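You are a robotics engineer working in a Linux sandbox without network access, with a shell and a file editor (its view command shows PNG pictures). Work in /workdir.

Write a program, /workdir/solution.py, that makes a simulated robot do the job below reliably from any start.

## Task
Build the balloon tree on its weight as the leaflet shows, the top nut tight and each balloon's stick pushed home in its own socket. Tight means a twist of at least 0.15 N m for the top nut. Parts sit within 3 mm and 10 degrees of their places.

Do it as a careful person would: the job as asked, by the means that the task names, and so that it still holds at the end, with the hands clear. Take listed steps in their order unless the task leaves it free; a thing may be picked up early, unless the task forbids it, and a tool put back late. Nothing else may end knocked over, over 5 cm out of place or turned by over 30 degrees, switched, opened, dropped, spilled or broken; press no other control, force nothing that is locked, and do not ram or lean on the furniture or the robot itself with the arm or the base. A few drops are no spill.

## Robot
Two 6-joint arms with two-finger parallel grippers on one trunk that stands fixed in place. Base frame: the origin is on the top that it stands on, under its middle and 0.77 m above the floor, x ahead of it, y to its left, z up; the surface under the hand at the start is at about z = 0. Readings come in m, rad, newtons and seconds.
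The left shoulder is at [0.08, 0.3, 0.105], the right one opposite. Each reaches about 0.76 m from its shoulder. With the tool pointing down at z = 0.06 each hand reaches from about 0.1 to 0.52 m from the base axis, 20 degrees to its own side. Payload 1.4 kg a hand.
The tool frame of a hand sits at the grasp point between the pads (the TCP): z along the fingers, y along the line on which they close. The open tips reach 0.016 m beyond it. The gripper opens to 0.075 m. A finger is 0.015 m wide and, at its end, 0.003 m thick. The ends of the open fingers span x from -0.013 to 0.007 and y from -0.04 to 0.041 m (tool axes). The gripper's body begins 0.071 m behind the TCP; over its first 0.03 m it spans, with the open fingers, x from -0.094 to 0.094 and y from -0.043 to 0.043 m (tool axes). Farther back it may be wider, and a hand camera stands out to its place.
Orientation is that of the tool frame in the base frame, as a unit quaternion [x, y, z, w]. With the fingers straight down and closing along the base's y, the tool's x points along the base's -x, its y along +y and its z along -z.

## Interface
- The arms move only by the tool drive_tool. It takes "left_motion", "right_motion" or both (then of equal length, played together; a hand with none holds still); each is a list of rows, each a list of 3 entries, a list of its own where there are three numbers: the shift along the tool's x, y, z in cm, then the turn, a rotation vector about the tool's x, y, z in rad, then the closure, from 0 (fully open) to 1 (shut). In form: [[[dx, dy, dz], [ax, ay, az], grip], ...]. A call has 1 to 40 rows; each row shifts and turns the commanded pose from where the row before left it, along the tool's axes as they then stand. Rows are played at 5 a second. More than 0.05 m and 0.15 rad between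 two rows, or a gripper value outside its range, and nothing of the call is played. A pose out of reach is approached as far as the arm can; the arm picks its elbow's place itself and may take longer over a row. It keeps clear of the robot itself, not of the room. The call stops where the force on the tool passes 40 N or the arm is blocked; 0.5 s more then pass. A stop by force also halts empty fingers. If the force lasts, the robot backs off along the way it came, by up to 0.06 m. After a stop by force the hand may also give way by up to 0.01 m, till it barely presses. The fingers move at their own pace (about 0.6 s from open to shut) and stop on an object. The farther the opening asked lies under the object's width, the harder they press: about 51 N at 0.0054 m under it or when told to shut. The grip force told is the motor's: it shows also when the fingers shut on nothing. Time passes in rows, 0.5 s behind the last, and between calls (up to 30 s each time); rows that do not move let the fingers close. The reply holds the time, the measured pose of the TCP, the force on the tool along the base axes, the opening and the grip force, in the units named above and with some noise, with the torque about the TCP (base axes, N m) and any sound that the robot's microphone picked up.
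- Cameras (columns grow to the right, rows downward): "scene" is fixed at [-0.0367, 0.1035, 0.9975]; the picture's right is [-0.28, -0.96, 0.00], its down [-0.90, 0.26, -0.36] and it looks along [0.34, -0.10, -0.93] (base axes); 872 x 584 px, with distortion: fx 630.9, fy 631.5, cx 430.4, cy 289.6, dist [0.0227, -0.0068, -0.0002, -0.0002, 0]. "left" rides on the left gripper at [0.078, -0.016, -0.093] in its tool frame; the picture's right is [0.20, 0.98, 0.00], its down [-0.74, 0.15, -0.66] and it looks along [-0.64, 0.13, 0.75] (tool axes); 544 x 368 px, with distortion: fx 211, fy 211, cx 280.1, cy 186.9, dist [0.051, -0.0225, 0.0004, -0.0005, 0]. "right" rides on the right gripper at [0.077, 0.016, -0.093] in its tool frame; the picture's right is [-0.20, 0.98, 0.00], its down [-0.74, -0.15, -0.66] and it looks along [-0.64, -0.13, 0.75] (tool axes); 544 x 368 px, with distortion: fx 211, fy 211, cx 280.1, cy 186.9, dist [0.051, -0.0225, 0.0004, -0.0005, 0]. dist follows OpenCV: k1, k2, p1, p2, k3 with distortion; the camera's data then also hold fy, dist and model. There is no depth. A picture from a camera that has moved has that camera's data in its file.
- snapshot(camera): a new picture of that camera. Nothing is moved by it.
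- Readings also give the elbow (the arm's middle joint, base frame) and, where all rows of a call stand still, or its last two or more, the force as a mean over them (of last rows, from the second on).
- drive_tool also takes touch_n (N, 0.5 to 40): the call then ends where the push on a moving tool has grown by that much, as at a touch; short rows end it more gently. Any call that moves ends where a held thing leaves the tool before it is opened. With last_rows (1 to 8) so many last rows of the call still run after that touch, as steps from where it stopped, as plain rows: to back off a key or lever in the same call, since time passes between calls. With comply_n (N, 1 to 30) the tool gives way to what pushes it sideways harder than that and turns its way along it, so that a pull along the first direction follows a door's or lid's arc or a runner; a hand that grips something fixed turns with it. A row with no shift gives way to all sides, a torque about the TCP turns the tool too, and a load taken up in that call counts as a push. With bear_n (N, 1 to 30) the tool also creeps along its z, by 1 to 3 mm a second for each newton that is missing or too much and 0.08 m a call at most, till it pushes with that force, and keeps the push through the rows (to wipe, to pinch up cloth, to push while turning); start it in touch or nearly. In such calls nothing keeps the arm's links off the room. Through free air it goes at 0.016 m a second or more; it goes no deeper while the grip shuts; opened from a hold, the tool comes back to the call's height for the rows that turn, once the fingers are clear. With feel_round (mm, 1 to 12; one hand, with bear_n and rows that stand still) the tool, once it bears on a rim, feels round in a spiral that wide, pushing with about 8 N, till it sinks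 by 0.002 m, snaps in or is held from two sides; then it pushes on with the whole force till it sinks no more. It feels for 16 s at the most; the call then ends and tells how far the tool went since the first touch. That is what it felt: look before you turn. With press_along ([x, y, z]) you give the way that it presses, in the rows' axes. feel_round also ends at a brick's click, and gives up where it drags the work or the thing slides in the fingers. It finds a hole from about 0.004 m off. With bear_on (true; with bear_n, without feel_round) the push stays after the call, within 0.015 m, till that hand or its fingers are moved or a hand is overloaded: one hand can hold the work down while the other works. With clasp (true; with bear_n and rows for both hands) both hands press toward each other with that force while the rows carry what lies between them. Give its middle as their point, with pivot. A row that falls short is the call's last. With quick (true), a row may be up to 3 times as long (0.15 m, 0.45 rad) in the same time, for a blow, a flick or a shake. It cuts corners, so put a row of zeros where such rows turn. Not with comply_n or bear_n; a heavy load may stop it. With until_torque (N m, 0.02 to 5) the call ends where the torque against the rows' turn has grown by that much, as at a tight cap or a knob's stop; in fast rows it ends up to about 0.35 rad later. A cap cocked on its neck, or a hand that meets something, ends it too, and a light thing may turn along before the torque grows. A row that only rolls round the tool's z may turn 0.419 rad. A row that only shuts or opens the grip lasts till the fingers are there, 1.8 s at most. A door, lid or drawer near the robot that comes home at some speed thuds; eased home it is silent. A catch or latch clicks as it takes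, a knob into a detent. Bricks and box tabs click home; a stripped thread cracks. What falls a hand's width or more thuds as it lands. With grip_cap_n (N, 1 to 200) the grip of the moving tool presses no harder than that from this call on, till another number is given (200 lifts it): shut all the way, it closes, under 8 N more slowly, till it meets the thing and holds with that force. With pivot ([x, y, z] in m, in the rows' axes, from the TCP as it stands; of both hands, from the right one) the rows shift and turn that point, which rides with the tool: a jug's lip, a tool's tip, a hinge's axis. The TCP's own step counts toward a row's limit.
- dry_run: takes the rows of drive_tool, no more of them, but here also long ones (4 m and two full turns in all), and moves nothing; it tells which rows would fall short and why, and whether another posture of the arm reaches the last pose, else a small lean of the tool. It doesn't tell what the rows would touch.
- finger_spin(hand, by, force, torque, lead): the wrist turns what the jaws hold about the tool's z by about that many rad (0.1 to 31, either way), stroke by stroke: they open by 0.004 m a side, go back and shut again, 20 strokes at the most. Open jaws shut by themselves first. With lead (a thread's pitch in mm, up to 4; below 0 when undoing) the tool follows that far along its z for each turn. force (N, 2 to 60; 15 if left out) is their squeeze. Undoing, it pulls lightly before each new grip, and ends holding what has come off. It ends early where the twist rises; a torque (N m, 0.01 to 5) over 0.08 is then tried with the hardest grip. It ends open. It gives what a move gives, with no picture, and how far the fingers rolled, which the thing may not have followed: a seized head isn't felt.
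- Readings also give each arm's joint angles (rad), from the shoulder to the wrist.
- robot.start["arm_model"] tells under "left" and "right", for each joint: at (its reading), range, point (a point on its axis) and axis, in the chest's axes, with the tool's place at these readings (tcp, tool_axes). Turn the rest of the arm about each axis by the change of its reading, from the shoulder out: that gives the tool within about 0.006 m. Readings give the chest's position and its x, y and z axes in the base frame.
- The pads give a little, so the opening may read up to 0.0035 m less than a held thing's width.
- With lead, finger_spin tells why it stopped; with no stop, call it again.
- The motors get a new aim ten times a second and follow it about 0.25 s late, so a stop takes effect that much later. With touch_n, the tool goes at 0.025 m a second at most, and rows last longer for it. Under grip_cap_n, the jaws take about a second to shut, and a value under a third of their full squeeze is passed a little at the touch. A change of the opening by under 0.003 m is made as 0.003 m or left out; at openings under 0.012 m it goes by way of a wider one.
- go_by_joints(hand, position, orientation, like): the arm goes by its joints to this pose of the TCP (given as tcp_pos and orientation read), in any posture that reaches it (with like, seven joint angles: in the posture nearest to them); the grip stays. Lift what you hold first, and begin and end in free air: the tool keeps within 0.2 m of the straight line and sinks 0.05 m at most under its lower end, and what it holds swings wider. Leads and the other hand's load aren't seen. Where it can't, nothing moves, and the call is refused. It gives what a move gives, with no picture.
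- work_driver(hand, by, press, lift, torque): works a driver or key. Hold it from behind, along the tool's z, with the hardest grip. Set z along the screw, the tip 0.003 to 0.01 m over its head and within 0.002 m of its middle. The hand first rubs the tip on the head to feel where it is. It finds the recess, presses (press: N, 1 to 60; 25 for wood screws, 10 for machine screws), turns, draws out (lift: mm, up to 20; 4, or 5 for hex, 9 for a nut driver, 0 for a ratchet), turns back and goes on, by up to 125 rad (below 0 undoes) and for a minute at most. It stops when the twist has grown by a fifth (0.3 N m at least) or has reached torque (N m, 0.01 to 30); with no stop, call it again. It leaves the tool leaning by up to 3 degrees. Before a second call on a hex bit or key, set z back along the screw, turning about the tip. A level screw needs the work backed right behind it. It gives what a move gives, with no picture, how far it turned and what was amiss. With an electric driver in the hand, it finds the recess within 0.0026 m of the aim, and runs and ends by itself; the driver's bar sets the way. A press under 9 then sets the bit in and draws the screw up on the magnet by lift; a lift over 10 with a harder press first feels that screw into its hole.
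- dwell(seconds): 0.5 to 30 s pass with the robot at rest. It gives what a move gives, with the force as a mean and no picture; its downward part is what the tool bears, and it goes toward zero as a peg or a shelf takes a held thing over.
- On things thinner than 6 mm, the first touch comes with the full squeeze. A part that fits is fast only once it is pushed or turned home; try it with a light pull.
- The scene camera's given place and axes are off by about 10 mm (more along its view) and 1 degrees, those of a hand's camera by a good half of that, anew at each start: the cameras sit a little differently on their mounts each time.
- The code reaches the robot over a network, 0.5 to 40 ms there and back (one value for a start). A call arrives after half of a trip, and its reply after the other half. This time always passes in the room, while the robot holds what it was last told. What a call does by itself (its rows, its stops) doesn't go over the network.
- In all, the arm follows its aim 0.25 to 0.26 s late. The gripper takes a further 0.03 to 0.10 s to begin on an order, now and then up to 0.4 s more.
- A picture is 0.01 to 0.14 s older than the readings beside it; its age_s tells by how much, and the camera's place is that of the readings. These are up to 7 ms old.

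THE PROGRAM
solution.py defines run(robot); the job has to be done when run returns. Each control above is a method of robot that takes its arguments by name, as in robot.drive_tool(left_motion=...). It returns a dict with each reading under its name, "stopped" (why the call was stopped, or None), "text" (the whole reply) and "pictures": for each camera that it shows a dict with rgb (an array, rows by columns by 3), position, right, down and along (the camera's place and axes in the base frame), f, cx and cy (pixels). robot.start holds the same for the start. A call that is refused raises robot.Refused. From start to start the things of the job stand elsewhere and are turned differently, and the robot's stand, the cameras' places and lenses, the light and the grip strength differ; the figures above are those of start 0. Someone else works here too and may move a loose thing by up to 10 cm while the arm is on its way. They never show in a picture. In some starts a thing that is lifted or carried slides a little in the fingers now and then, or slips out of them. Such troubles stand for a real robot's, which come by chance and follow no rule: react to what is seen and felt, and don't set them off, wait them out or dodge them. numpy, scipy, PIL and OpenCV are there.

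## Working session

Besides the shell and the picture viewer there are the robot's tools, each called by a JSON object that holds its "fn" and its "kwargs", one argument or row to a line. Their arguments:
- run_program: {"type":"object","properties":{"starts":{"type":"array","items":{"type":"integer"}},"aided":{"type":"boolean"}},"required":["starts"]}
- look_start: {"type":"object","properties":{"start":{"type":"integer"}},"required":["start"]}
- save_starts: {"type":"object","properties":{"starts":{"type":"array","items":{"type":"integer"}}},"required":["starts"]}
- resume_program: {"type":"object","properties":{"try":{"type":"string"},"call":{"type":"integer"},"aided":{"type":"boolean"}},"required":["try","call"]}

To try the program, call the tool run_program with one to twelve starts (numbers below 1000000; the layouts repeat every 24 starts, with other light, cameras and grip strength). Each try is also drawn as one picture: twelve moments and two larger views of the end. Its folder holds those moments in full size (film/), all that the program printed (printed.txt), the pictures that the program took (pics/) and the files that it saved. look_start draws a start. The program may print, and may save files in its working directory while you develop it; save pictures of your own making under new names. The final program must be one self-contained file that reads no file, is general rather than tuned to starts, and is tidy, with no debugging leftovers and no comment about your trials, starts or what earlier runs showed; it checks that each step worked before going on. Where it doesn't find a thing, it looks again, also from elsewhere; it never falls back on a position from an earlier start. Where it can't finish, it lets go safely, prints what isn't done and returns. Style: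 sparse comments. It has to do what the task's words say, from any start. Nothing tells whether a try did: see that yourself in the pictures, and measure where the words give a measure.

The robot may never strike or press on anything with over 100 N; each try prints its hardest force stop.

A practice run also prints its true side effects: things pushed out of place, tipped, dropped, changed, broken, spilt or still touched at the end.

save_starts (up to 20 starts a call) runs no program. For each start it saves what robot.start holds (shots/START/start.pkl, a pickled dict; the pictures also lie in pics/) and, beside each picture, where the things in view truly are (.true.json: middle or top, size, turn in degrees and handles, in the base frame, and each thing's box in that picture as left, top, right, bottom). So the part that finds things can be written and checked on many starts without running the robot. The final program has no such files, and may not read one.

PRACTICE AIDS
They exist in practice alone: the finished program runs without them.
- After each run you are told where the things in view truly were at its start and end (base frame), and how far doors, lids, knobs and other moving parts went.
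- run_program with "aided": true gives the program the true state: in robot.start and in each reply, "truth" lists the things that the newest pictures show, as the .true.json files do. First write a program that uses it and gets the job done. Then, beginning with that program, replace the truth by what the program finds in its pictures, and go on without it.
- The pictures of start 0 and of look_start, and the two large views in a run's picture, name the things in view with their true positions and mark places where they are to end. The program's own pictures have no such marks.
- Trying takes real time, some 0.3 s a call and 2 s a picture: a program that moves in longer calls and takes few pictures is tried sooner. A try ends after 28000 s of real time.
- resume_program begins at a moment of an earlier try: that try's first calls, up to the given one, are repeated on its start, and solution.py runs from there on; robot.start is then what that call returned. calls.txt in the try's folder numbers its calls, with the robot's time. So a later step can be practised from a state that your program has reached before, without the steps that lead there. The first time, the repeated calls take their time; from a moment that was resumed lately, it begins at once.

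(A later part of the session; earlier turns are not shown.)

```bash
cd /workdir && cat src/k_job.py
```

```text
# ---------------------------------------------------------------- handling things

TIP = np.array([0.001, 0, 0.016])
GRIPPED = np.array([0.0015, 0.0005, 0.0015, 0.03, 0.07, 0.04])
SLIDE = np.array([0.001, 0.0003, 0.001, 0.015, 0.04, 0.02])
NUDGED = np.diag(np.square([0.001, 0.001, 0, 0, 0, 0.012]))


def in_hand_doubt(T, sigma):
    """Covariance of a held thing's pose, from spreads along the tool's axes about the TCP."""
    A = adjoint(inv(T))
    return A @ np.diag(np.square(sigma)) @ A.T


def midway_poses(hand, n=7000):
    """Poses that the tool can take up between the arms."""
    spots = RNG.uniform([0.2, -0.32, 0.08], [0.48, 0.32, 0.34], (n, 3))
    tools = pose(attitudes_of_tool(hand, spots.mean(0), n), spots)
    q, within = ik(hand, tools)
    return tools[within & (posture_margin(q) > 0.15)]


MIDWAY = {hand: midway_poses(hand) for hand in HANDS}


class Handler(Watcher):
    """Takes things, carries them and lets them go."""

    def take_options(self, hand, thing, leeway, extra=()):
        """Rated grasps, each with the pose to take the thing at. A balloon may be taken askew: the closing fingers turn it."""
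        room, at, found = self.room(hand, (OTHER[hand], thing), laden=False), self.where(thing), {}
        room.bodies += extra
        for skew in (0, 0.2, -0.2, 0.4, -0.4)[:5 if thing.kind in BALLOONS else 1]:
            candidates = grasps(thing.kind) if skew or not leeway else [grasp.widened(-4 * leeway) for grasp in grasps(thing.kind)]
            options = rated(room, at @ symmetries(thing.kind), candidates, partial(taking, graze=2 * leeway), leeway, skew)
            for grasp, (ease, T) in options.items():
                if ease - abs(skew) > found.get(grasp, [-9])[0] and (not skew or grasp.turned(inv(at) @ T).opens_round(thing.shape)):
                    found[grasp] = ease - abs(skew), T
        return found

    def reach(self, hand, T):
        self.travel(hand, self.room(hand).solve(T)[0])

    def grip(self, hand, thing, grasp, S, cameras, squeeze=200):
        """From in front of the thing: look, go in and shut the fingers. S is the symmetry under which the grasp is meant."""
        for back in np.arange(0, grasp.approach - 0.01, APPROACH / 2)[::-1]:
            if thing in self.look(cameras, [thing]):
                raise Setback('the %s is not where it was' % thing.kind)
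            self.glide(hand, backed(self.where(thing) @ S @ grasp.G, back))
        miss = self.servo(hand, self.where(thing) @ S @ grasp.G, within=0.0012, lever=0.035, tries=2)
        meant = max(symmetries(thing.kind), key=lambda X: np.sum(X * S))
        skew = norm(rlog(meant[:3, :3].T @ S[:3, :3]))
        if miss > 0.007 or not -0.0045 < self.set_gap(hand, 0, grip_cap_n=squeeze) - grasp.width < 0.004 + 0.015 * skew:
            thing.sure = False
            self.set_gap(hand, grasp.opening, grip_cap_n=200)
            self.retreat(hand, grasp.approach - APPROACH / 2)
            raise Setback('the fingers did not shut on the %s' % thing.kind)
        T = inv(self.tool(hand)) @ self.where(thing)
        spot = T @ meant @ grasp.spot
        axis = spot[:3, 2] * [1, 0, 1]
        side = np.sign(spot[1, 1]) * EY if thing.shape.fold and grasp.name in ('body', 'rod', 'faces') else spot[:3, 1]
        T = pose(frame(axis, np.cross(side, axis)), spot[:3, 3] * [1, 0, 1]) @ inv(spot) @ T
        if thing.kind == 'sleeve' and T[2, 2] > 0:
            T = T @ pose(rx(PI))
        self.world.reset(thing, hand, T, in_hand_doubt(T, GRIPPED) + np.diag([0, 0, 0, 0, 0, (0.6 * skew) ** 2]))

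    def take(self, hand, thing, grasp, T, squeeze=200):
        S = inv(self.where(thing)) @ T
        self.shunned[hand].append(T @ grasp.G)
        self.make_room(hand, [tool for tool, _, _ in taking(T, grasp.G, grasp)])
        self.set_free_gap(hand, grasp.opening)
        self.reach(hand, backed(T @ grasp.G, grasp.approach))
        self.grip(hand, thing, grasp, S, [hand], squeeze)
        self.shunned[hand].pop()

    def fetch(self, hand, thing, grasp, T):
        """Pick a part up. A peg is drawn from its hole with a light grip: cocked, it would take the board along."""
        foot = apply(T, [0, 0, thing.shape.corners[:, 2].min()])
        slab = next((slab for slab in (self.block, self.board) if floor_height(foot, [(slab.shape, slab.T)]) > 0), None)
        stuck_in = slab and foot[2] < slab.shape.corners[:, 2].max() - 0.008 and T[2, 2] > 0.95
        self.take(hand, thing, grasp, T, 6 if stuck_in else 200)
        start = self.tool(hand)
        risen = self.draw_out(hand, apply(inv(start), foot), slab.shape.corners[:, 2].max() - foot[2]) if stuck_in else True
        try:
            if risen:
                self.glide(hand, shifted(start, LIFT * EZ), 0.005)
                self.set_gap(hand, 0, grip_cap_n=200)
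                if slab:
                    self.world.loosen(slab, 4 * NUDGED)
                self.check_load(hand, [hand])
        finally:
            weighed_down = self.arms[hand].gap > 0.002 and (self.tool(hand) - start)[2, 3] < LIFT - 0.01
            if not risen or stuck_in and weighed_down and (slab.seen < 20 or slab.agreement < 0.3):
                self.glide(hand, start, 0.004)
                self.release(hand, grasp.opening)
                self.retreat(hand, grasp.approach)
                self.world.loosen(slab, 9 * NUDGED)
                self.shunned[hand].append(start)
                thing.sure = slab.sure = False
                raise Setback('the %s is jammed in the %s' % (thing.kind, slab.kind))

    def draw_out(self, hand, foot, depth):
        """Raise the tool in short steps that keep a point of it upright over a hole; true if it gets above the hole's depth."""
        start, risen, strain = self.tool(hand), 0, 0.007
        for _ in range(12):
            self.servo(hand, shifted(start, (risen + 0.005) * EZ), foot, EZ, 0, 0.04, 1, 1, strain)
            before, risen = risen, (apply(self.tool(hand), foot) - apply(start, foot))[2]
            if risen > depth - 0.005:
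                return True
            strain = min(strain + 0.004 * (risen < before + 0.001), 0.025)
        return False

    def check_load(self, hand, cameras, shots=(), decisive=True):
        """See how the thing lies in the fingers now: as before, slid a little, or in a quite different way."""
        thing = self.held(hand)
        if self.arms[hand].gap > 0.002:
            shots, before, fits = [*shots, *map(self.snap, cameras)], self.world.memo(), []
            for toll, scale, T in self.slips(hand, shots):
                self.world.recall(before)
                if T is None:
                    self.world.loosen(thing, in_hand_doubt(thing.T, scale * SLIDE))
                else:
                    self.world.reset(thing, hand, T, in_hand_doubt(T, scale * GRIPPED))
                lost = self.study(shots, [thing])
                T = self.where(thing)
                worth = thing.agreement + overlap(thing.kind, T, shots) - toll - 9 * (thing in lost)
                if thing.kind == 'bow':
                    worth += 0.5 * peg_score(T, T[None], shots, self.bodies((*HANDS, thing)))[0]
                fits.append((worth, lost, self.world.memo(), thing.agreement))
                if thing.seen < 25 or thing.agreement > 0.35 and len(shots) < 2:
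                    break
            _, lost, memo, thing.agreement = max(fits, key=lambda fit: fit[0])
            self.world.recall(memo)
            self.heed([other for other in lost if other is not thing])
            if thing not in lost or not decisive:
                return
        thing.sure = False
        raise Setback('the %s is not in the fingers as it was' % thing.kind)

    def slips(self, hand, shots):
        """Yields ways in which the held thing may lie: (toll, spread, new pose in the tool's frame or None)."""
        thing, tool, n = self.held(hand), self.tool(hand), 25
        kind, T, others = thing.kind, thing.T, self.bodies((*HANDS, thing))
        toll = 0.04 if kind in BALLOONS else 0.1
        yield 0, 1, None
        if kind == 'bow' and len(shots) > 1:
            yield 0.07, 1, inv(self.tool(hand)) @ fit_peg(self.where(thing), shots, others)
        yield toll, 5, None
        if len(shots) > 1:
            slid = tool @ pose(ry(np.linspace(-0.55, 0.55, n)), RNG.normal(size=(n, 3)) * [0.003, 0, 0.003]) @ T
            best = max((settle(kind, guess, shots, others, LOOSE / 2) for guess in slid), key=lambda fit: fit[1])[0]
            yield toll, 1, inv(tool) @ best
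            for worth, best, _ in [] if kind in BALLOONS else fit_at(kind, apply(tool @ T, heart_of(kind)), shots, others)[:1]:
                if worth > 0.75:
                    yield 0.17, 1, inv(tool) @ best

    def release(self, hand, gap, parent=None):
        self.play(hand, [self.arms[hand].q])
        self.world.attach(self.held(hand), parent, self.stances())
        self.set_gap(hand, gap, grip_cap_n=200)

    def retreat(self, hand, distance=APPROACH):
        room, T = self.room(hand), self.tool(hand)
        ends = [backed(T, distance * share) for share in (1, 0.66, 0.4)]
        self.glide(hand, next((end for end in ends if room.solve(end)[1] > 0.02), ends[-1]))

    def holding(self, hand):
        """The grasp that the hand truly has."""
        thing = self.held(hand)
        return Grasp('held', np.eye(4), round(self.arms[hand].gap + 0.001, 4), 0, inv(thing.T)).led_in(thing.shape)

    def matches(self, thing, giver, firsts, seconds):
        """Yields pairs of rated grasps, the first by the giver, that fit on the thing together, with poses in which both arms reach."""
        turns, room = symmetries(thing.kind), self.room(OTHER[giver])
        pairs = [(a, b, S) for a in firsts for b in seconds for S in turns[::max(len(turns) // 8, 1)]]
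        worth = np.array([firsts[a] + seconds[b] for a, b, _ in pairs])
        some = np.argsort(-worth - 1.5 * RNG.random(len(pairs)))[:1000]
        pairs = [(a, b.turned(S)) for a, b, S in (pairs[k] for k in some)]
        apart = hand_room(giver, pairs)
        for k in np.argsort(-worth[some] - 30 * np.minimum(apart, 0.012) - 0.2 * RNG.random(len(some))):
            if apart[k] > 0.004:
                T = MIDWAY[giver] @ inv(pairs[k][0].G)
                T = T[room.solve(T @ pairs[k][1].G)[1] > 0.15]
                if len(T):
                    yield *pairs[k], T

    def meeting(self, thing, giver, first, second, T):
        """The best of these poses of the thing for passing it from the giver's grasp to the other hand's, or None."""
        holds = {giver: first, OTHER[giver]: second}
        rooms = {hand: self.room(hand, (*HANDS, thing), g.opening, False) for hand, g in holds.items()}
        T, B = T[:250], shape_beads(thing.shape)
        ease = np.min([ease_of(rooms[hand], [(backed(T @ g.G, back), g.opening, 0.015) for back in (0, g.approach)])
                       for hand, g in holds.items()], 0)
        ease[clearance_of(apply(T, B[:, :3]), B[:, 3], rooms[giver].bodies) < 0.025] = -1
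        order = np.flatnonzero(ease > 0)
        for k in order[np.argsort(apply(T[order], heart_of(thing.kind)[None])[:, 0, 2] - ease[order])][:12]:
            at, off = ({hand: rooms[hand].solve(backed(T[k] @ g.G, far * g.approach))[0] for hand, g in holds.items()} for far in (0, 1))
            if min(rooms[hand].apart(mine[hand], rooms[OTHER[hand]], theirs[OTHER[hand]])
                   for hand in HANDS for mine, theirs in ((at, at), (at, off), (off, at))) > 0.03:
                return T[k]
        return None

    def hand_over(self, giver, grasp, T):
        thing, taker, hold = self.held(giver), OTHER[giver], self.holding(giver)
        self.make_room(giver, [T @ hold.G])
        self.reach(giver, T @ hold.G)
        self.check_load(giver, [giver], decisive=False)
        self.set_free_gap(taker, grasp.opening)
        self.reach(taker, backed(self.where(thing) @ grasp.G, grasp.approach))
        self.check_load(giver, HANDS)
        self.grip(taker, thing, grasp, np.eye(4), HANDS)
        self.set_gap(giver, hold.opening)
        self.retreat(giver, hold.approach)
        self.check_load(taker, HANDS)

    def set_down(self, hand, keep_off=()):
        """Lay what the hand holds on a free part of the table, as low as it goes."""
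        thing, hold, n = self.held(hand), self.holding(hand), 3000
        room, away = self.room(hand, (OTHER[hand],)), hold.approach + 0.015
        spots = RNG.uniform([0.12, 0, 0], [0.48, 0.52, 0], (n, 3)) * [1, 1 if hand == 'left' else -1, 1]
        tools = pose(attitudes_of_tool(hand, [0.35, 0.3 if hand == 'left' else -0.3, 0], n), spots)
        B = np.vstack([room.beads, tool_beads(hand, hold.opening)])
        tools[:, 2, 3] = 0.002 - (apply(tools, B[:, :3])[..., 2] - B[:, 3]).min(1)
        tools = tools[np.all([room.solve(T)[1] > 0.1 for T in (tools, shifted(tools, LIFT * EZ), backed(tools, away))], 0)]
        heights = apply(tools @ thing.T, heart_of(thing.kind)[None])[:, 0, 2]
        for T in tools[np.argsort(heights)]:
            P = apply(T @ thing.T, shape_beads(thing.shape)[:, :3])
            above = room.solve(shifted(np.array([T, backed(T, away)]), 0.02 * EZ))[0]
            if clearance_of(P, 0, room.bodies + list(keep_off), False) > 0.035 and room.clearance(above).min() > 0.02:
                self.make_room(hand, [T])
                self.reach(hand, shifted(T, LIFT * EZ))
                self.glide(hand, T, 0.004)
                self.release(hand, hold.opening)
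                self.retreat(hand, away)
                thing.sure = False
                return
        raise Setback('there is no room to lay the %s down' % thing.kind)

    def brace_poses(self, hand, point, keep_off):
        """Poses, in the weight's frame, in which the shut fingertips stand on its deck; best first."""
        n, W = 12000, self.weight.T
        R = attitudes_of_tool(hand, W[:3, 3], n)
        R = R[R[:, 2, 2] < -0.5]
        spots = apply(W, np.c_[RNG.uniform(-1, 1, (len(R), 2)) * [0.056, 0.061], np.full(len(R), DECK)])
        tools = pose(R, spots - R @ TIP)[norm(spots - W[:3, 3]) > 0.055]
        room = self.room(hand, (OTHER[hand],), gap=0)
        room.bodies += keep_off
        ease = ease_of(room, [(shifted(tools, 0.012 * EZ), 0, 0.006), (shifted(backed(tools, 0.03), 0.012 * EZ), 0, 0.01)])
        x, y, z = apply(inv(tools @ self.world.mount[hand]), point[None])[:, 0].T
        worth = ease + 0.1 * ((np.abs(x) < z) & (y > -0.75 * z) & (y < 0.2 * z)) - 0.4 * tools[:, 2, 2]
        order = np.flatnonzero(ease > 0)
        return inv(W) @ tools[order[np.argsort(-worth[order])]]

    def brace(self, hand, G, force):
        """Hold the weight down with the fingertips."""
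        self.set_free_gap(hand, 0.003)
        self.reach(hand, shifted(backed(self.weight.T @ G, 0.03), 0.012 * EZ))
        self.look([hand])
        self.glide(hand, shifted(self.weight.T @ G, 0.012 * EZ))
        self.glide(hand, self.weight.T @ G, 0.003)
        self.lean(hand, -force * EZ)

    def lean(self, hand, force):
        """Build up a force at the tool, from where it stands."""
        arm = self.arms[hand]
        effort = force @ jacobian(hand, self.posture(hand))[:3]
        goal = arm.q + effort * (1 / STIFFNESS + np.r_[0, FLEX])
        return self.play(hand, np.linspace(arm.aim, goal, 2 + int(np.abs(goal - arm.aim).max() / 0.03))[1:])
```

```bash
cd /workdir && cat src/m_build.py src/n_run.py
```

```text
# ---------------------------------------------------------------- building the tree

SEATED_ON = np.diag(np.square([0.0005, 0.0005, 0.002, 0.02, 0.02, 0.05]))
SPUN = np.diag(np.square([0, 0, 0, 0.02, 0.02, 0.2]))
ASKEW = {'star': 0.1, 'purple': 0.1, 'teal': 0.25, 'pink': 0.25}
STROKE = 1.7
PATIENCE = 50


class Builder(Planner):

    def __init__(self, robot):
        super().__init__(robot)
        self.stood = self.tight = self.done = False
        self.handovers, self.turned = 0, []

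    def stand_weight(self):
        """Drag the weight by its rod to where the tree can be built."""
        weight, goal = self.weight, self.best_stand()
        parts = [(thing.shape, thing.T) for thing in self.tree() if thing is not weight]
        free = [g for g in grasps('weight') for B in [tool_beads('left', g.opening)]
                if clearance_of(apply(g.G, B[:, :3]), B[:, 3], parts) > 0.003]
        for _ in range(5):
            W, options = weight.T, []
            if not free or not differ('weight', W, goal, 0.008, 0.07):
                break
            for share in (1, 0.8, 0.6, 0.45, 0.3):
                way = [blend(W, goal, s) for s in np.linspace(0, share, 6)]

                def dragging(T, G, grasp):
                    return taking(T, G, grasp)[:-1] + [(at @ G, grasp.opening, 0.008) for at in way[1:]] + [
                        (backed(way[-1] @ G, grasp.approach - 0.015), grasp.opening, 0.008)]

                options = [(ease - 3 * grasp.spot[2, 3], hand, grasp) for hand in HANDS for grasp, ease in eases(rated(
                    self.room(hand, (OTHER[hand], weight)), W[None], free, dragging)).items()]
                if options:
                    break
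            if not options:
                break
            _, hand, grasp = max(options, key=lambda option: option[0])
            self.make_room(hand, [at @ grasp.G for at in way])
            self.take(hand, weight, grasp, W)
            try:
                self.glide(hand, way[-1] @ inv(weight.T), 0.004, force=4 * EZ, about=weight.T)
            finally:
                self.release(hand, grasp.opening)
                T = pose(rz(heading(weight.T[:3, 0])), apply(weight.T, grasp.spot[:3, 3]) * [1, 1, 0])
                self.world.reset(weight, None, T, np.diag(np.square([0.005, 0.005, 0, 0, 0, 0.06])))
            self.retreat(hand, grasp.approach)
            self.look([hand, 'scene'])
        self.stood = True

    def offset(self, thing, place, S, aside=np.zeros(3)):
        """How far the thing's lower end lies beside its way in, and how far above its seat."""
        D = inv(self.site(place) @ S) @ self.where(thing)
        bottom = thing.shape.corners[:, 2].min()
        return norm((apply(D, [0, 0, bottom]) - aside)[:2]), D[2, 3]

    def measure(self, hand, place, S, afresh):
        """See the held thing over its place from two sides; gives the cameras that go on watching."""
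        thing, other, room = self.held(hand), OTHER[hand], self.room(hand)
        seat, grasp, stubby = self.site(place) @ S, self.holding(hand), thing.kind == 'bow'
        keep_off = [(thing.shape, seat)] + [body for tool, _, _ in place.putting(seat, grasp.G, grasp) for body in arm_bodies(
            room.stand @ links(hand, room.solve(tool)[0]), grasp.opening)]
        point = apply(raised(seat, place.depth + HOVER / 2 + stubby * PEG / 2), [0, 0, thing.shape.corners[:, 2].min()])
        shots = []
        for _ in range(2 + afresh):
            if self.observe(other, point, [shot.C[:3, 3] for shot in shots], keep_off, axis=seat[:3, 2], level=stubby):
                shots.append(self.snap(other))
        self.world.loosen(self.weight, NUDGED)
        self.check_load(hand, [hand], shots)
        return HANDS if shots else [hand]

    def line_up(self, hand, place, S, cameras):
        """Bring the thing to just over its place."""
        thing = self.held(hand)
        tip = [0, 0, thing.shape.corners[:, 2].min()]
        for attempt, up in enumerate((0.004, 0.003, 0.003)):
            goal = raised(self.site(place) @ S, place.depth + up)
            if attempt == 0:
                self.glide(hand, goal @ inv(thing.T), 0.004)
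            self.servo(hand, goal @ inv(thing.T), apply(thing.T, tip), goal[:3, 2], 0.0007, 0.016, 5)
            if thing in self.look(cameras, [thing]):
                raise Setback('the %s is not in the fingers as it was' % thing.kind)
            if self.offset(thing, place, S)[0] < 0.0007:
                break

    def feel_in(self, hand, place, S, mouth):
        """Enter a mouth in short steps. Where they meet its rim, the thing is lifted off and aimed anew, in a widening spiral."""
        thing, seat = self.held(hand), self.site(place) @ S
        tip, aside, misses, rise, before = apply(thing.T, [0, 0, thing.shape.corners[:, 2].min()]), np.zeros(3), 0, 0, 0
        for step in range(22):
            beside, height = self.offset(thing, place, S, aside)
            if beside > 0.005 or height < max(mouth - 0.006, place.rest + 0.0012):
                return beside < 0.005
            aimed, stalled = beside < 0.0008 + 0.00004 * step, rise < 0 and before - 0.001 < height < mouth + 0.002
            misses += stalled and aimed
            aside = rz(2.4 * misses) @ EX * 0.0005 * np.sqrt(max(misses - 1, 0))
            if stalled and (not aimed or misses % 3 == 0):
                rise = 0.002
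            else:
                rise = -0.003 if aimed or height < mouth + 0.0005 else 0
            self.servo(hand, seat @ pose(None, aside + EZ * (height + rise)) @ inv(thing.T), tip, seat[:3, 2], 0, 0.016, 1, 1)
            before = height
        return False

    def sink(self, hand, place, S, up, jiggles):
        """Lower the thing along its way to so far above its seat, jiggling it if it catches."""
        thing, seat = self.held(hand), self.site(place) @ S
        self.glide(hand, raised(seat, up - 0.001) @ inv(thing.T), 0.002 if up > place.depth - 0.02 else 0.005)
        for reach in (0.001, 0.0016, 0.0022)[:jiggles]:
            height = self.offset(thing, place, S)[1]
            if height < up + 0.003:
                break
            a = np.arange(1, 21) * PI / 5
            shifts = np.c_[np.cos(a), np.sin(a), 0 * a] * (reach * np.minimum(np.minimum(a, a[-1] - a) / 1.5, 1))[:, None]
            path = raised(seat, height - 0.006) @ pose(rz(30 * reach * np.sin(0.75 * a)), shifts) @ inv(thing.T)
            self.follow(hand, self.room(hand).solve(path)[0])
            self.glide(hand, raised(seat, max(up - 0.001, height - 0.012)) @ inv(thing.T), 0.002)
        return self.offset(thing, place, S)[1] < up + 0.003

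    def slide_home(self, hand, place, S, cameras):
        thing = self.held(hand)
        mouths = (place.depth, place.depth - (ROD_TOP - SHOULDER))[:1 + (thing.kind == 'sleeve')]
        if not all(self.feel_in(hand, place, S, mouth) for mouth in mouths):
            return False
        for up in sorted({max(place.depth - down, place.rest) for down in (0.018, 1)}, reverse=True):
            if not self.sink(hand, place, S, up, 3 if thing.kind in ON_ROD else 1):
                return False
        if place is not TOP_NUT:
            seat = self.site(place) @ S
            self.glide(hand, raised(seat, -0.002) @ inv(thing.T), force=-4 * seat[:3, 2])
            self.play(hand, [self.arms[hand].q])
        self.world.loosen(self.weight, NUDGED)
        self.check_load(hand, cameras)
        beside, height = self.offset(thing, place, S)
        return beside < 0.003 and -0.004 < height - place.rest < {'bow': 0.004, **dict.fromkeys(BALLOONS, 0.0025)}.get(thing.kind, 0.0022)

    def put(self, hand, place):
        thing, grasp = self.held(hand), self.holding(hand)
        T = self.put_options(hand, place, [grasp], leeway=0.003)[grasp][1]
        S, tools = inv(self.site(place)) @ T, [stage[0] for stage in place.putting(T, grasp.G, grasp)]
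        self.make_room(hand, tools)
        self.reach(hand, tools[2])
        for attempt in range(3):
            cameras = self.measure(hand, place, S, attempt > 0)
            before, grasp = grasp, self.holding(hand)
            turned = norm(rlog((before.G @ thing.T)[:3, :3]))
            if turned > 0.3 or not self.put_options(hand, place, [grasp], leeway=0.005):
                raise Setback('the %s has slid in the fingers' % thing.kind)
            seated = False
            try:
                self.line_up(hand, place, S, cameras)
                seated = self.slide_home(hand, place, S, cameras)
            finally:
                if not seated:
                    self.glide(hand, raised(self.site(place) @ S, place.depth + HOVER) @ inv(thing.T), 0.004)
                    self.world.loosen(self.weight, 4 * NUDGED)
            if seated:
                break
        else:
            self.shunned[hand].append(tools[0])
            thing.sure = False
            raise Setback('the %s does not go in' % place.name)
        self.let_go(hand, place, S, cameras)

    def let_go(self, hand, place, S, cameras):
        thing = self.held(hand)
        seat = inv(self.weight.T) @ raised(self.site(place) @ (S if thing.kind in SUNK else np.eye(4)), place.rest)
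        self.release(hand, self.arms[hand].gap + 0.009)
        self.world.reset(thing, self.weight, seat, SEATED_ON)
        self.placed[place] = thing
        self.retreat(hand, 0.03)
        self.world.loosen(self.weight, NUDGED)
        self.look(cameras, [thing])

    def turn_nut(self, hand, tilt, roll):
        """Roll the hand about the nut; gives the twist that the wrist reads at the end."""
        here = over_nut(hand, self.weight.T, np.zeros(1), tilt)[0]
        start = heading(here[:3, :3].T @ self.tool(hand)[:3, 0])
        tools = over_nut(hand, self.weight.T, np.linspace(start, roll, int(abs(roll - start) / 0.12) + 2)[1:], tilt)
        reading = self.follow(hand, self.room(hand).solve(tools)[0])
        if reading['stopped'] or norm(self.tool(hand)[:3, 0] - tools[-1, :3, 0]) > 0.4:
            raise Setback('the %s hand was held up at the nut' % hand)
        return reading[hand + '_wrist_torque'][2]

    def tighten(self, hand, idle):
        """Wind the arm up against the nut; true if the nut bears the twist."""
        arm = self.arms[hand]
        self.set_gap(hand, 0, grip_cap_n=40)
        step, borne = np.linalg.solve(jacobian(hand, self.posture(hand)), [0, 0, 0, 0, 0, -0.02]), []
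        for _ in range(16):
            borne.append(self.play(hand, [arm.aim + step])[hand + '_wrist_torque'][2] - idle)
            if len(borne) > 1 and min(borne[-2:]) > 0.24:
                break
        self.play(hand, [arm.q])
        return min(borne[-2:]) > 0.24

    def screwing_stance(self):
        """The hand that turns the nut, its tilt, and where the other one holds the weight down meanwhile."""
        nut, W, rolls = self.placed[TOP_NUT], self.weight.T, np.linspace(-STROKE, STROKE + 0.3, 9)
        rooms = {hand: self.room(hand, (OTHER[hand], nut), 0.04) for hand in HANDS}
        for gap, tilt, hand in product((0.022, 0.012), np.arange(0, 0.16, 0.02), HANDS):
            room, other = rooms[hand], rooms[OTHER[hand]]
            stroke, margin = room.solve(over_nut(hand, W, rolls, tilt))
            if margin.min() > 0.02 and room.clearance(stroke).min() > 0:
                sweep = [body for q in stroke for body in arm_bodies(room.stand @ links(hand, q), 0.04)]
                for G in self.brace_poses(other.hand, self.where(nut)[:3, 3], sweep)[:60]:
                    at = other.solve(W @ G)[0]
                    if all(min(room.apart(q, other, at), other.apart(at, room, q)) > gap for q in stroke):
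                        return hand, tilt, G
        raise Setback('the nut cannot be turned here')

    def screw_nut(self):
        nut, (hand, tilt, G) = self.placed[TOP_NUT], self.screwing_stance()
        other, above = OTHER[hand], shifted(over_nut(hand, self.weight.T, np.zeros(1), tilt + 0.2)[0], 0.035 * EZ)
        self.travel(hand, PARK)
        try:
            self.brace(other, G, 12)
            self.set_free_gap(hand, 0.04)
            self.reach(hand, above)
            self.look([hand])
            self.glide(hand, over_nut(hand, self.weight.T, np.zeros(1), tilt)[0], 0.004)
            self.tight = self.run_nut(hand, tilt)
        finally:
            self.set_gap(hand, 0.04, grip_cap_n=200)
            self.lean(other, np.zeros(3))
            if not self.tight:
                self.shunned[other] += [self.tool(other)] * 2
        self.turn_nut(hand, tilt, 0)
        self.glide(hand, above)
        self.glide(other, shifted(self.tool(other), 0.012 * EZ))
        self.retreat(other, 0.03)
        for thing in self.parts(SOCKETS):
            self.world.loosen(thing, np.diag(np.square([0, 0, 0, 0, 0, 0.06])))
        self.world.loosen(nut, SEATED_ON)
        self.look(HANDS)
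        self.tight &= self.offset(nut, TOP_NUT, np.eye(4))[1] < 0.003
        if not self.tight:
            raise Setback('the nut is not tight')

    def run_nut(self, hand, tilt):
        """Screw the nut down stroke by stroke, with a grip that slips before the thread is overloaded."""
        nut, idle = self.placed[TOP_NUT], [0.1]
        for _ in range(20):
            self.turn_nut(hand, tilt, -STROKE)
            self.servo(hand, over_nut(hand, self.weight.T, np.array([-STROKE]), tilt)[0], within=0.001, tries=2)
            if abs(self.set_gap(hand, 0, grip_cap_n=20) - 0.025) > 0.003:
                raise Setback('the fingers did not shut on the nut')
            for roll in np.linspace(-STROKE, STROKE, 2 if nut.T[2, 3] > TOP_NUT.T[2, 3] + 0.003 else 5)[1:]:
                twist_read = self.turn_nut(hand, tilt, roll)
                if twist_read < np.median(idle) + 0.08:
                    idle.append(twist_read)
                elif self.tighten(hand, np.median(idle)):
                    nut.T = pose(nut.T[:3, :3], TOP_NUT.T[:3, 3])
                    return True
                else:
                    break
            self.set_gap(hand, 0.04)
            nut.T = shifted(nut.T, -min(0.0006, nut.T[2, 3] - TOP_NUT.T[2, 3]) * EZ)
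        return False

    def inspect(self, place):
        """Look closely at a part of the tree; if it isn't in its place, it counts as missing."""
        thing, shots = self.placed[place], []
        for _ in range(2):
            shots += self.close_up(apply(self.where(thing), heart_of(thing.kind)), shots)
        self.world.loosen(self.weight, NUDGED)
        self.world.loosen(thing, np.diag(np.square([0.001, 0.001, 0.003, 0.04, 0.04, 0.3])))
        if thing in self.heed(self.study(shots, [thing])):
            del self.placed[place]
            self.lose(thing)
            raise Setback('the %s is not in its place' % place.name)
        thing.sure = True

    def spin(self, place):
        """How far a balloon is turned about its stick, and how far of that is amiss, as either face may be in front."""
        D = inv(self.site(place)) @ self.where(self.placed[place])
        spin = np.arctan2(D[1, 0] - D[0, 1], D[0, 0] + D[1, 1])
        return spin, wrap(2 * spin) / 2

    def twist_options(self, place, S):
        """Ways to turn a balloon in its socket to the spin S: (ease, hand, grasp, pose)."""
        thing = self.placed[place]
        at = self.where(thing)

        def turning(T, G, grasp):
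            after, free = self.site(place) @ S @ inv(at) @ T @ G, grasp.width + 0.008
            return taking(T, G, grasp)[:-1] + [(after, free, 0.002), (backed(after, 0.03), free, 0.003)]

        return [(ease, hand, grasp, T) for hand in HANDS for grasp, (ease, T) in rated(
            self.room(hand, (OTHER[hand], thing)), at @ symmetries(thing.kind), grasps(thing.kind), turning).items()]

    def turn_to_front(self, place):
        """Turn a balloon in its socket to face as the leaflet shows; false if no hand can."""
        thing, (spin, amiss) = self.placed[place], self.spin(place)
        self.turned.append(place)
        for share in (1, 0.6, 0.35):
            S = pose(rz(spin - share * amiss))
            options = self.twist_options(place, S)
            if options:
                _, hand, grasp, T = max(options, key=lambda option: option[0])
                self.take(hand, thing, grasp, T, 10)
                try:
                    seat = self.site(place) @ S
                    self.glide(hand, raised(seat, -0.001) @ inv(thing.T), 0.003, thing.T, force=-2 * seat[:3, 2])
                finally:
                    self.let_go(hand, place, S, [hand])
                return True
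        return False

    def look_over(self):
        """Check the whole tree; balloons that have rolled in their sockets are turned back."""
        shots = []
        for hand in HANDS:
            if self.observe(hand, apply(self.weight.T, [0, 0, 0.15]), [shot.C[:3, 3] for shot in shots]):
                shots.append(self.snap(hand))
            self.travel(hand, PARK)
        for thing in self.parts(BALLOONS):
            self.world.loosen(thing, SPUN)
        self.heed(self.study(shots + [self.snap('scene')], []))
        if all(thing.sure for thing in self.placed.values()):
            self.done = not any([self.turn_to_front(place) for place in PLACES[::-1] if place.kind in ASKEW
                                 and abs(self.spin(place)[1]) > ASKEW[place.kind] and self.turned.count(place) < 3])

    def set_aside(self, wanted, part, hand, grasp, T):
        if not part.sure:
            return self.examine(part)
        self.fetch(hand, part, grasp, T)
        self.set_down(hand, [(WEIGHT_ROOM, pose(None, thing.T[:3, 3] * [1, 1, 0])) for thing in [self.weight, *wanted]])

    def advance(self):
        """Do the next thing that the leaflet asks for."""
        held = [thing for thing in self.parts() if thing.parent in HANDS]
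        if not held:
            self.handovers = 0
            self.look(['scene'])
            for slab in (self.block, self.board):
                if not slab.sure:
                    self.locate(slab)
            for place, thing in self.placed.items():
                if not thing.sure:
                    return self.inspect(place)
        if not self.stood and not held:
            return self.stand_weight()
        if TOP_NUT in self.placed and not self.tight:
            return self.screw_nut()
        places = self.open_places()
        if not places:
            return self.look_over()
        things = held or [thing for thing in self.parts({place.kind for place in places}) if thing.parent is None]
        if not things:
            raise Setback('the %s cannot be found' % places[0].name)
        unsure = [thing for thing in things if not thing.sure and not held]
        if unsure:
            return self.examine(unsure[0])
        plan = self.handovers < 5 and self.choose(places, things, EFFORTS[:2])
        obstacle = not plan and not held and self.in_the_way(places, things)
        if obstacle:
            return self.set_aside(things, *obstacle)
        plan = plan or self.handovers < 5 and self.choose(places, things, EFFORTS[2:])
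        awkward = not plan and not held and (self.any_take(things, 0.002) or self.any_take(things, 0.004))
        if awkward:
            return self.set_aside(things, *awkward)
        if not plan:
            things[0].sure = False
            raise Setback('no way was found to bring the %s in' % ' or the '.join(place.name for place in places))
        place, thing, hand, grasp, T, handover = plan
        if not held:
            self.fetch(hand, thing, grasp, T)
        elif handover:
            self.handovers += 1
            self.hand_over(hand, *handover)
        else:
            self.put(hand, place)

    def recover(self):
        """After a setback: unload the arms, and find out how things stand."""
        for hand in HANDS:
            self.relax(hand)
            if self.held(hand) and self.arms[hand].gap < 0.002:
                self.lose(self.held(hand))
        if self.locate(self.weight):
            self.stood = False
        for hand in HANDS:
            if self.held(hand) and not self.held(hand).sure:
                self.set_down(hand)
        if self.missing() and not any(map(self.held, HANDS)):
            self.take_stock()

    def build(self):
        troubled, patience, placed = False, PATIENCE, 0
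        while not self.done and patience > 0:
            try:
                if troubled:
                    self.recover()
                troubled, patience = False, patience - 1
                self.advance()
            except (Setback, self.robot.Refused) as trouble:
                print('Setback:', trouble)
                troubled, patience = True, patience - 3
            if len(self.placed) > placed:
                patience, placed = PATIENCE, len(self.placed)

    def stand_down(self):
        """Lay down what is held, and take the hands away."""
        for hand in HANDS:
            try:
                if self.held(hand):
                    self.set_down(hand)
                self.travel(hand, PARK)
            except (Setback, self.robot.Refused) as trouble:
                print('Setback:', trouble)

    def undone(self):
        return [place.name for place in PLACES if place not in self.placed] + ['tightening of the nut'] * (not self.tight)


def run(robot):
    job = Builder(robot)
    try:
        job.survey()
    except (Setback, robot.Refused) as trouble:
        print('Setback:', trouble)
    else:
        job.build()
    job.stand_down()
    print('Not done: %s.' % ', '.join(job.undone()) if job.undone() else 'The balloon tree is built.')
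```

```bash
cd /workdir && for s in 222 223 224 225 226 227 228; do echo "--- $s"; grep -A14 "turn_to_front" runs/049_start$s/log.txt | grep "turn_to_front\|  -> True\|  -> False\|!!\|grip " | sed 's/| weight.*//; s/TRUE.*//' | cut -c1-150; tail -1 runs/049_start$s/printed.txt; done
```

```text
--- 222
  turn_to_front right pink heart st-0 pu+1 pu+6 te-8 te-26 pi-8 pi+9 #1010 t1564
      grip right pink body/a59/z106 [0 0 0] (right) 10 -> gap31.5 F[2 0 3] #1018 t1575 
    -> True st-0 pu+1 pu+5 te-8 te-26 pi-8 pi+1 
  turn_to_front left pink heart st-0 pu+1 pu+5 te-8 te-26 pi-8 pi+1 #1024 t1581
      grip right pink body/a-24/z106 [0 0 0] (right) 10 -> gap31.2 F[ 1 -2  2] #1033 t1593 
    -> True st-0 pu+1 pu+6 te-7 te-25 pi-0 pi+0 
  turn_to_front left teal balloon st-0 pu+1 pu+6 te-7 te-25 pi-0 pi+0 #1039 t1599
      grip left teal body/a-24/z103 [0 0 0] (left) 10 -> gap31.5 F[ 0 -2  1] #1048 t1612 
    -> True st+0 pu+1 pu+6 te-8 te-1 pi-0 pi+1 
  turn_to_front left purple heart st+0 pu+1 pu+6 te-8 te-1 pi-0 pi+1 #1054 t1621
    -> False st+0 pu+1 pu+6 te-8 te-1 pi-0 pi+1 
  turn_to_front right teal balloon st+0 pu+3 pu+18 te-8 te-20 pi-7 pi+9 #1067 t1645
      grip left teal body/a48/z103 [0 0 0] (left) 10 -> gap31.5 F[ 3 -1  2] #1076 t1658 
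    -> True st+0 pu+3 pu+18 te+3 te-20 pi-7 pi+9 
  turn_to_front left purple heart st+0 pu+3 pu+18 te+3 te-20 pi-7 pi+9 #1082 t1664
    -> False st+0 pu+3 pu+18 te+3 te-20 pi-7 pi+9 
  turn_to_front left purple heart st-0 pu+4 pu+17 te-7 te-25 pi-8 pi+9 #1093 t1687
    -> False st-0 pu+4 pu+17 te-7 te-25 pi-8 pi+9 
undone [] #1095 t1690 cpu 205 rss 300
--- 223
  turn_to_front right pink heart st+3 pu-18 pu-1 te-9 te+9 pi-10 pi+9 #947 t1434
      grip right pink body/a11/z106 [0 0 0] (right) 10 -> gap31.4 F[-1  0  1] #955 t1445 
    -> True st+3 pu-18 pu-1 te-9 te+9 pi-10 pi+1 
  turn_to_front left pink heart st+3 pu-18 pu-1 te-9 te+9 pi-10 pi+1 #961 t1451
    -> False st+3 pu-18 pu-1 te-9 te+9 pi-10 pi+1 
  turn_to_front left teal balloon st+3 pu-18 pu-1 te-9 te+9 pi-10 pi+1 #961 t1451
      grip left teal body/a-11/z103 [0 0 0] (left) 10 -> gap31.4 F[2 2 2] #969 t1463 
    -> True st+3 pu-18 pu+0 te-9 te+0 pi-9 pi+0 
  turn_to_front right teal balloon st+3 pu-18 pu+0 te-9 te+0 pi-9 pi+0 #975 t1469
      grip left teal body/a48/z103 [0 0 0] (left) 10 -> gap31.4 F[1 0 2] #984 t1480 
    -> True st+3 pu-17 pu+0 te-1 te+0 pi-9 pi+1 
  turn_to_front right purple heart st+3 pu-17 pu+0 te-1 te+0 pi-9 pi+1 #990 t1486
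    -> False st+3 pu-17 pu+0 te-1 te+0 pi-9 pi+1 
  turn_to_front right purple heart st+3 pu-19 pu-0 te-9 te+10 pi-10 pi+5 #1003 t1512
    -> False st+3 pu-19 pu-0 te-9 te+10 pi-10 pi+5 
undone [] #1005 t1516 cpu 170 rss 296
--- 224
  turn_to_front right purple heart st+3 pu+17 pu+2 te-8 te+7 pi-7 pi-7 #1013 t1560
    -> False st+3 pu+17 pu+2 te-8 te+7 pi-7 pi-7 
undone [] #1015 t1563 cpu 201 rss 294
--- 225
  turn_to_front left pink heart st+1 pu+2 pu+2 te-9 te+5 pi-8 pi+8 #1191 t1857
      grip right pink body/a-47/z106 [0 0 0] (right) 10 -> gap31.4 F[-1 -1  1] #1199 t1870 
    -> True st-0 pu+2 pu-4 te-10 te+5 pi-2 pi+8 
  turn_to_front right teal balloon st-0 pu+2 pu-4 te-10 te+5 pi-2 pi+8 #1205 t1876
      grip left teal body/a59/z103 [0 0 0] (left) 10 -> gap31.1 F[1 2 3] #1212 t1888 
    -> True st-0 pu+2 pu-4 te+1 te+6 pi-2 pi+8 
  turn_to_front right pink heart st-1 pu+1 pu-5 te-2 te+8 pi-6 pi+10 #1231 t1920
      grip right pink body/a48/z106 [0 0 0] (right) 10 -> gap31.4 F[-1  0  2] #1239 t1933 
    -> True st-1 pu+3 pu-5 te-4 te+8 pi-6 pi-0 
  turn_to_front left teal balloon st-1 pu+3 pu-5 te-4 te+8 pi-6 pi-0 #1245 t1939
      grip left teal body/a-24/z103 [0 0 0] (left) 10 -> gap31.4 F[ 5 -1  2] #1254 t1952 
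    -> True st-3 pu+3 pu-13 te-4 te-1 pi-5 pi+2 
  turn_to_front left purple heart st-3 pu+3 pu-13 te-4 te-1 pi-5 pi+2 #1260 t1958
    -> False st-3 pu+3 pu-13 te-4 te-1 pi-5 pi+2 
  turn_to_front left purple heart st+0 pu+8 pu-16 te-8 te-1 pi-8 pi+8 #1273 t1985
    -> False st+0 pu+8 pu-16 te-8 te-1 pi-8 pi+8 
  turn_to_front right purple heart st+0 pu+8 pu-16 te-8 te-1 pi-8 pi+8 #1273 t1985
    -> False st+0 pu+8 pu-16 te-8 te-1 pi-8 pi+8 
undone [] #1275 t1988 cpu 255 rss 272
--- 226
  turn_to_front left pink heart st-1 pu+1 pu-3 te-9 te+9 pi-9 pi+8 #950 t1430
      grip right pink body/a-47/z106 [0 0 0] (right) 10 -> gap31.5 F[3 0 3] #959 t1442 
    -> True st-1 pu+1 pu-4 te-9 te+9 pi-0 pi+8 
  turn_to_front left teal balloon st-1 pu+1 pu-4 te-9 te+9 pi-0 pi+8 #965 t1448
      grip left teal body/a-11/z103 [0 0 0] (left) 10 -> gap31.5 F[1 1 2] #973 t1460 
    -> True st+0 pu+1 pu-4 te-9 te-1 pi+0 pi+7 
  turn_to_front right teal balloon st+0 pu+1 pu-4 te-9 te-1 pi+0 pi+7 #979 t1466
      grip left teal body/a48/z103 [0 0 0] (left) 10 -> gap31.5 F[0 1 1] #989 t1479 
    -> True st+0 pu+1 pu-4 te-0 te-1 pi+0 pi+8 
  turn_to_front right pink heart st-5 pu+2 pu-5 te-4 te+8 pi-4 pi+10 #1008 t1508
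      grip right pink body/a48/z106 [0 0 0] (right) 10 -> gap31.2 F[3 0 2] #1017 t1521 
    -> True st-5 pu+2 pu-6 te-5 te+8 pi-4 pi-0 
  turn_to_front left purple heart st-7 pu+2 pu-12 te-6 te+10 pi-4 pi+2 #1034 t1546
      grip left purple body/a0/z106 [0 0 0] (left) 10 -> gap31.5 F[ 0 -3  1] #1043 t1562 
    -> True st-7 pu+2 pu-1 te-9 te+10 pi-7 pi+1 
  turn_to_front star st-7 pu+2 pu-1 te-9 te+10 pi-7 pi+1 #1049 t1568
      grip left star body/a48/z91 [0 0 0] (left) 10 -> gap31.5 F[-2  4 -2] #1057 t1578 
    -> True st+0 pu+2 pu-1 te-8 te+10 pi-7 pi+1 
  turn_to_front left purple heart st+6 pu+2 pu-7 te-8 te+10 pi-8 pi+7 #1074 t1608
      grip left purple body/a0/z106 [0 0 0] (left) 10 -> gap31.5 F[ 1 -4  3] #1082 t1621 
    -> True st+6 pu+2 pu+0 te-9 te+10 pi-7 pi+8 
  turn_to_front star st+6 pu+2 pu+0 te-9 te+10 pi-7 pi+8 #1088 t1626
      grip left star body/a59/z91 [0 0 0] (left) 10 -> gap32.0 F[ 1 -3  0] #1097 t1637 
    -> True st+0 pu+2 pu+1 te-9 te+10 pi-7 pi+8 
undone [] #1116 t1672 cpu 206 rss 290
--- 227
  turn_to_front right pink heart st+2 pu+3 pu+7 te-10 te+8 pi-4 pi+9 #1140 t1717
      grip right pink body/a36/z106 [0 0 0] (right) 10 -> gap31.5 F[ 1 -2  3] #1147 t1726 
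    -> True st+2 pu+3 pu+7 te-10 te+8 pi-4 pi+2 
  turn_to_front right teal balloon st+2 pu+3 pu+7 te-10 te+8 pi-4 pi+2 #1153 t1732
      grip left teal body/a59/z103 [0 0 0] (left) 10 -> gap31.5 F[ 8 -3  2] #1162 t1744 
    -> True st+2 pu+3 pu+7 te-1 te+8 pi-4 pi+2 
  turn_to_front left purple heart st+2 pu+3 pu+7 te-1 te+8 pi-4 pi+2 #1168 t1750
      grip left purple body/a0/z106 [0 0 0] (left) 10 -> gap31.6 F[-2  5 -3] #1177 t1765 
    -> True st+2 pu+3 pu+2 te-0 te+8 pi-6 pi+3 
  turn_to_front left pink heart st-1 pu+15 pu+15 te-9 te+7 pi-8 pi+7 #1196 t1795
      grip right pink body/a-47/z106 [0 0 0] (right) 10 -> gap31.5 F[4 0 3] #1204 t1806 
    -> True st-2 pu+15 pu+17 te-9 te+7 pi+1 pi+7 
  turn_to_front left purple heart st-2 pu+15 pu+17 te-9 te+7 pi+1 pi+7 #1210 t1811
    -> False st-2 pu+15 pu+17 te-9 te+7 pi+1 pi+7 
  turn_to_front right purple heart st-2 pu+15 pu+17 te-9 te+7 pi+1 pi+7 #1210 t1811
    -> False st-2 pu+15 pu+17 te-9 te+7 pi+1 pi+7 
  turn_to_front left purple heart st-1 pu+14 pu+18 te-9 te+6 pi-1 pi+9 #1221 t1833
      grip left purple body/a-11/z106 [0 0 0] (left) 10 -> gap31.5 F[ 1 -3  0] #1230 t1847 
    -> True st-0 pu+14 pu+14 te-9 te+8 pi-2 pi+10 
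  turn_to_front right purple heart st-0 pu+14 pu+14 te-9 te+8 pi-2 pi+10 #1236 t1852
    -> False st-0 pu+14 pu+14 te-9 te+8 pi-2 pi+10 
  turn_to_front right purple heart st+0 pu+18 pu+16 te-9 te+6 pi-7 pi+9 #1247 t1884
    -> False st+0 pu+18 pu+16 te-9 te+6 pi-7 pi+9 
undone [] #1249 t1887 cpu 230 rss 302
--- 228
  turn_to_front left pink heart st+1 pu-18 pu-18 te-9 te+7 pi-8 pi+8 #1101 t1735
      grip right pink body/a-47/z106 [0 0 0] (right) 10 -> gap31.5 F[ 1 -1  2] #1109 t1749 
    -> True st+1 pu-18 pu-17 te-9 te+7 pi+2 pi+8 
  turn_to_front right teal balloon st+1 pu-18 pu-17 te-9 te+7 pi+2 pi+8 #1115 t1755
      grip left teal body/a59/z103 [0 0 0] (left) 10 -> gap31.5 F[0 0 2] #1124 t1769 
    -> True st+1 pu-17 pu-17 te-1 te+8 pi+2 pi+8 
  turn_to_front left purple heart st+1 pu-17 pu-17 te-1 te+8 pi+2 pi+8 #1130 t1775
    -> False st+1 pu-17 pu-17 te-1 te+8 pi+2 pi+8 
  turn_to_front right purple heart st+1 pu-17 pu-17 te-1 te+8 pi+2 pi+8 #1130 t1775
    -> False st+1 pu-17 pu-17 te-1 te+8 pi+2 pi+8 
  turn_to_front right pink heart st+1 pu-19 pu-17 te-9 te+8 pi+1 pi+10 #1143 t1799
      grip right pink body/a48/z106 [0 0 0] (right) 10 -> gap31.6 F[ 4 -1  2] #1151 t1812 
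    -> True st+1 pu-19 pu-17 te-9 te+8 pi+1 pi+1 
  turn_to_front left teal balloon st+1 pu-19 pu-17 te-9 te+8 pi+1 pi+1 #1157 t1817
      grip left teal body/a-24/z103 [0 0 0] (left) 10 -> gap31.5 F[0 0 2] #1165 t1830 
    -> True st+2 pu-19 pu-17 te-9 te-0 pi+0 pi+3 
  turn_to_front left purple heart st+2 pu-19 pu-17 te-9 te-0 pi+0 pi+3 #1171 t1836
    -> False st+2 pu-19 pu-17 te-9 te-0 pi+0 pi+3 
  turn_to_front right purple heart st+2 pu-19 pu-17 te-9 te-0 pi+0 pi+3 #1171 t1836
    -> False st+2 pu-19 pu-17 te-9 te-0 pi+0 pi+3 
  turn_to_front left purple heart st+0 pu-18 pu-18 te-9 te+8 pi-6 pi+6 #1184 t1860
    -> False st+0 pu-18 pu-18 te-9 te+8 pi-6 pi+6 
  turn_to_front right purple heart st+0 pu-18 pu-18 te-9 te+8 pi-6 pi+6 #1184 t1860
    -> False st+0 pu-18 pu-18 te-9 te+8 pi-6 pi+6 
undone [] #1186 t1864 cpu 203 rss 290
```

```bash
cd /workdir && for s in 224 225 226 227 228; do echo "--- $s"; grep -B7 "!!" runs/049_start$s/log.txt | cut -c1-210 | grep -v "^--"; done
```

```text
--- 224
  look #776 l+r: teal 154/0.37 weight 86/0.64
  look #776 l+r: teal 165/0.31 weight 86/0.64
  look #776 l+r: teal 156/0.41 weight 86/0.64
  load teal moved [-0.1 -0.1 -0.   0.8  1.   0.8] gap30.4 F[5 6 4]
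    look #778 l+r: teal 154/0.37 weight 84/0.51
    look #781 l+r: teal 156/0.43 weight 81/0.63
    look #784 l+r: teal 153/0.44 weight 42/0.12!
    !! the weight is not where it was (in grip) #784 t1233
  look #930 r: teal 47/0.53
  load teal moved [ 0.8  0.  -0.3  0.4  1.2  0.2] gap4.6 F[ 2 -1  2]
  look #934 l+r: teal 166/0.58 weight 213/0.63
  look #934 l+r: teal 168/0.64 weight 213/0.63
  look #934 l+r: teal 170/0.64 weight 213/0.63
  load teal moved [ 0.2  1.  -0.8  5.6 -0.6  0.4] gap4.6 F[2 0 2]
    look #936 l+r: teal 166/0.37 weight 212/0.05! board 79/0.03!
    !! the weight is not where it was (in grip) #936 t1437
--- 225
    feel_in True 0.5,0.1,3.4 0.4,1.1,-0.2 -0.1,-0.2,-3.3 -0.3,-1.0,-3.9 -0.6,0.6,-4.8 -0.4,-0.3,-7.9 gap30.7 F[2 3 2] #935 t1475
    sink right <right teal balloon> [0 0 0] 0 1 -> True rel[-2.3 -0.8 -2.6  0.3 -0.3 -0.3] gap30.7 F[ 3 10  2] #936 t1477 
    look #940 l+r: teal 102/0.41 weight 117/0.34
    look #940 l+r: teal 96/0.44 weight 117/0.34
    look #940 l+r: teal 93/0.43 weight 117/0.34
    load teal moved [-0.2  0.1 -0.3 -0.3 -1.   0. ] gap30.7 F[ 0 -1  0]
  slide_home right <right teal balloon> [0 0 0] (left right) -> False rel[ -2.    2.8 -13.4   1.8  -0.8  -0.3] gap30.7 F[ 0 -1  0] #940 t1478 
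  !! the right teal balloon does not go in (in put) #941 t1483
--- 226
== ck #853 t1292 cpu 169 wall 1380
choose (<left teal balloon>) (teal) ((False 0 14) (False 0.001 40)) -> (<left teal balloon> teal left held/a-48/z0 None (stick/a179/z12 [429 179 244])) #853 t1292 
hand_over left stick/a179/z12 [429 179 244] #853 t1292
  look #855 l: teal 49/0.29 weight 76/0.54
  look #855 l: teal 48/0.37 weight 76/0.54
  load teal moved [-3.1  0.4  1.5 -1.1 -1.5  0.1] gap4.5 F[4 3 3]
  backed off right [ -3. -12.  64.] #857 t1304
  !! the right arm was held up (in hand_over) #861 t1316
--- 227
== ck #203 t337 cpu 51 wall 382
choose (<four-socket hub>) (hub4) ((False 0 14) (False 0.001 40)) -> (<four-socket hub> hub4 right held/a-29/z0 None None) #203 t337 
put right <four-socket hub> #203 t337
  look #210 l+l+r: hub4 429/0.12! weight 729/0.60
  look #210 l+l+r: hub4 436/0.13! weight 729/0.60
  look #210 l+l+r: hub4 490/0.19 weight 643/0.66
  load hub4 moved [ 5.1  1.5  0.8  1.9 29.6 -1.1] gap12.6 F[0 0 3]
  !! the hub4 has slid in the fingers (in put) #210 t360
  look #293 l+l+l+r: hub4 597/0.21 weight 478/0.67
  look #293 l+l+l+r: hub4 602/0.23 weight 478/0.67
  load hub4 moved [-0.4  0.1 -0.1 -0.  -0.4 -1.8] gap12.6 F[ 1 -4 -3]
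    look #299 l+r: hub4 322/0.25 weight 230/0.60
  line_up right <four-socket hub> [0 0 0] (left right) -> rel[ 0.1 -0.6 73.6  0.5 -0.2  0.8] gap12.6 F[-1  2  2] #299 t472 
    feel_in False 0.1,-0.6,4.3 0.3,-0.4,1.8 0.0,-0.4,0.3 -2.2,-0.3,-0.0 -2.4,-1.1,4.6 1.0,-0.2,4.6 0.2,-0.3,3.0 -0.0,-0.4,0.6 -0.3,0.4,0.3 -0.7,0.8,-0.0 -1.3,1.1,-0.2 -0.5,-1.5,4.1 0.5,-0.9,2.0 0.6,-0.6,0.3 -0.
  slide_home right <four-socket hub> [0 0 0] (left right) -> False rel[ 2.4 -0.  69.1 -1.1  1.3 -1. ] gap12.6 F[ 1 -3  3] #321 t488 
  !! the four-socket hub does not go in (in put) #322 t490
--- 228
  -> off [  0.2  -0.1   0.7  -4.   -2.9 176. ] TRUE weight [266, -44, 64] y-14.0 t0 | pink [304, -107, 109] y-173.0 t54 | pink [203, -80, 110] y-34.0 t54  cpu9
== ck #982 t1554 cpu 167 wall 1609
choose (<right teal balloon>) (teal) ((False 0 14) (False 0.001 40)) -> None effort #983 t1554 
choose (<right teal balloon>) (teal) ((True 0 14) (True 0.002 40)) -> None spin effort #983 t1554 
take left teal stick/a-95/z41 [180 348   3] 200 #983 t1554
    look #986 l: teal 92/0.67
    look #988 l: teal 80/0.64
    !! the fingers did not shut on the teal (in grip) #995 t1570
```

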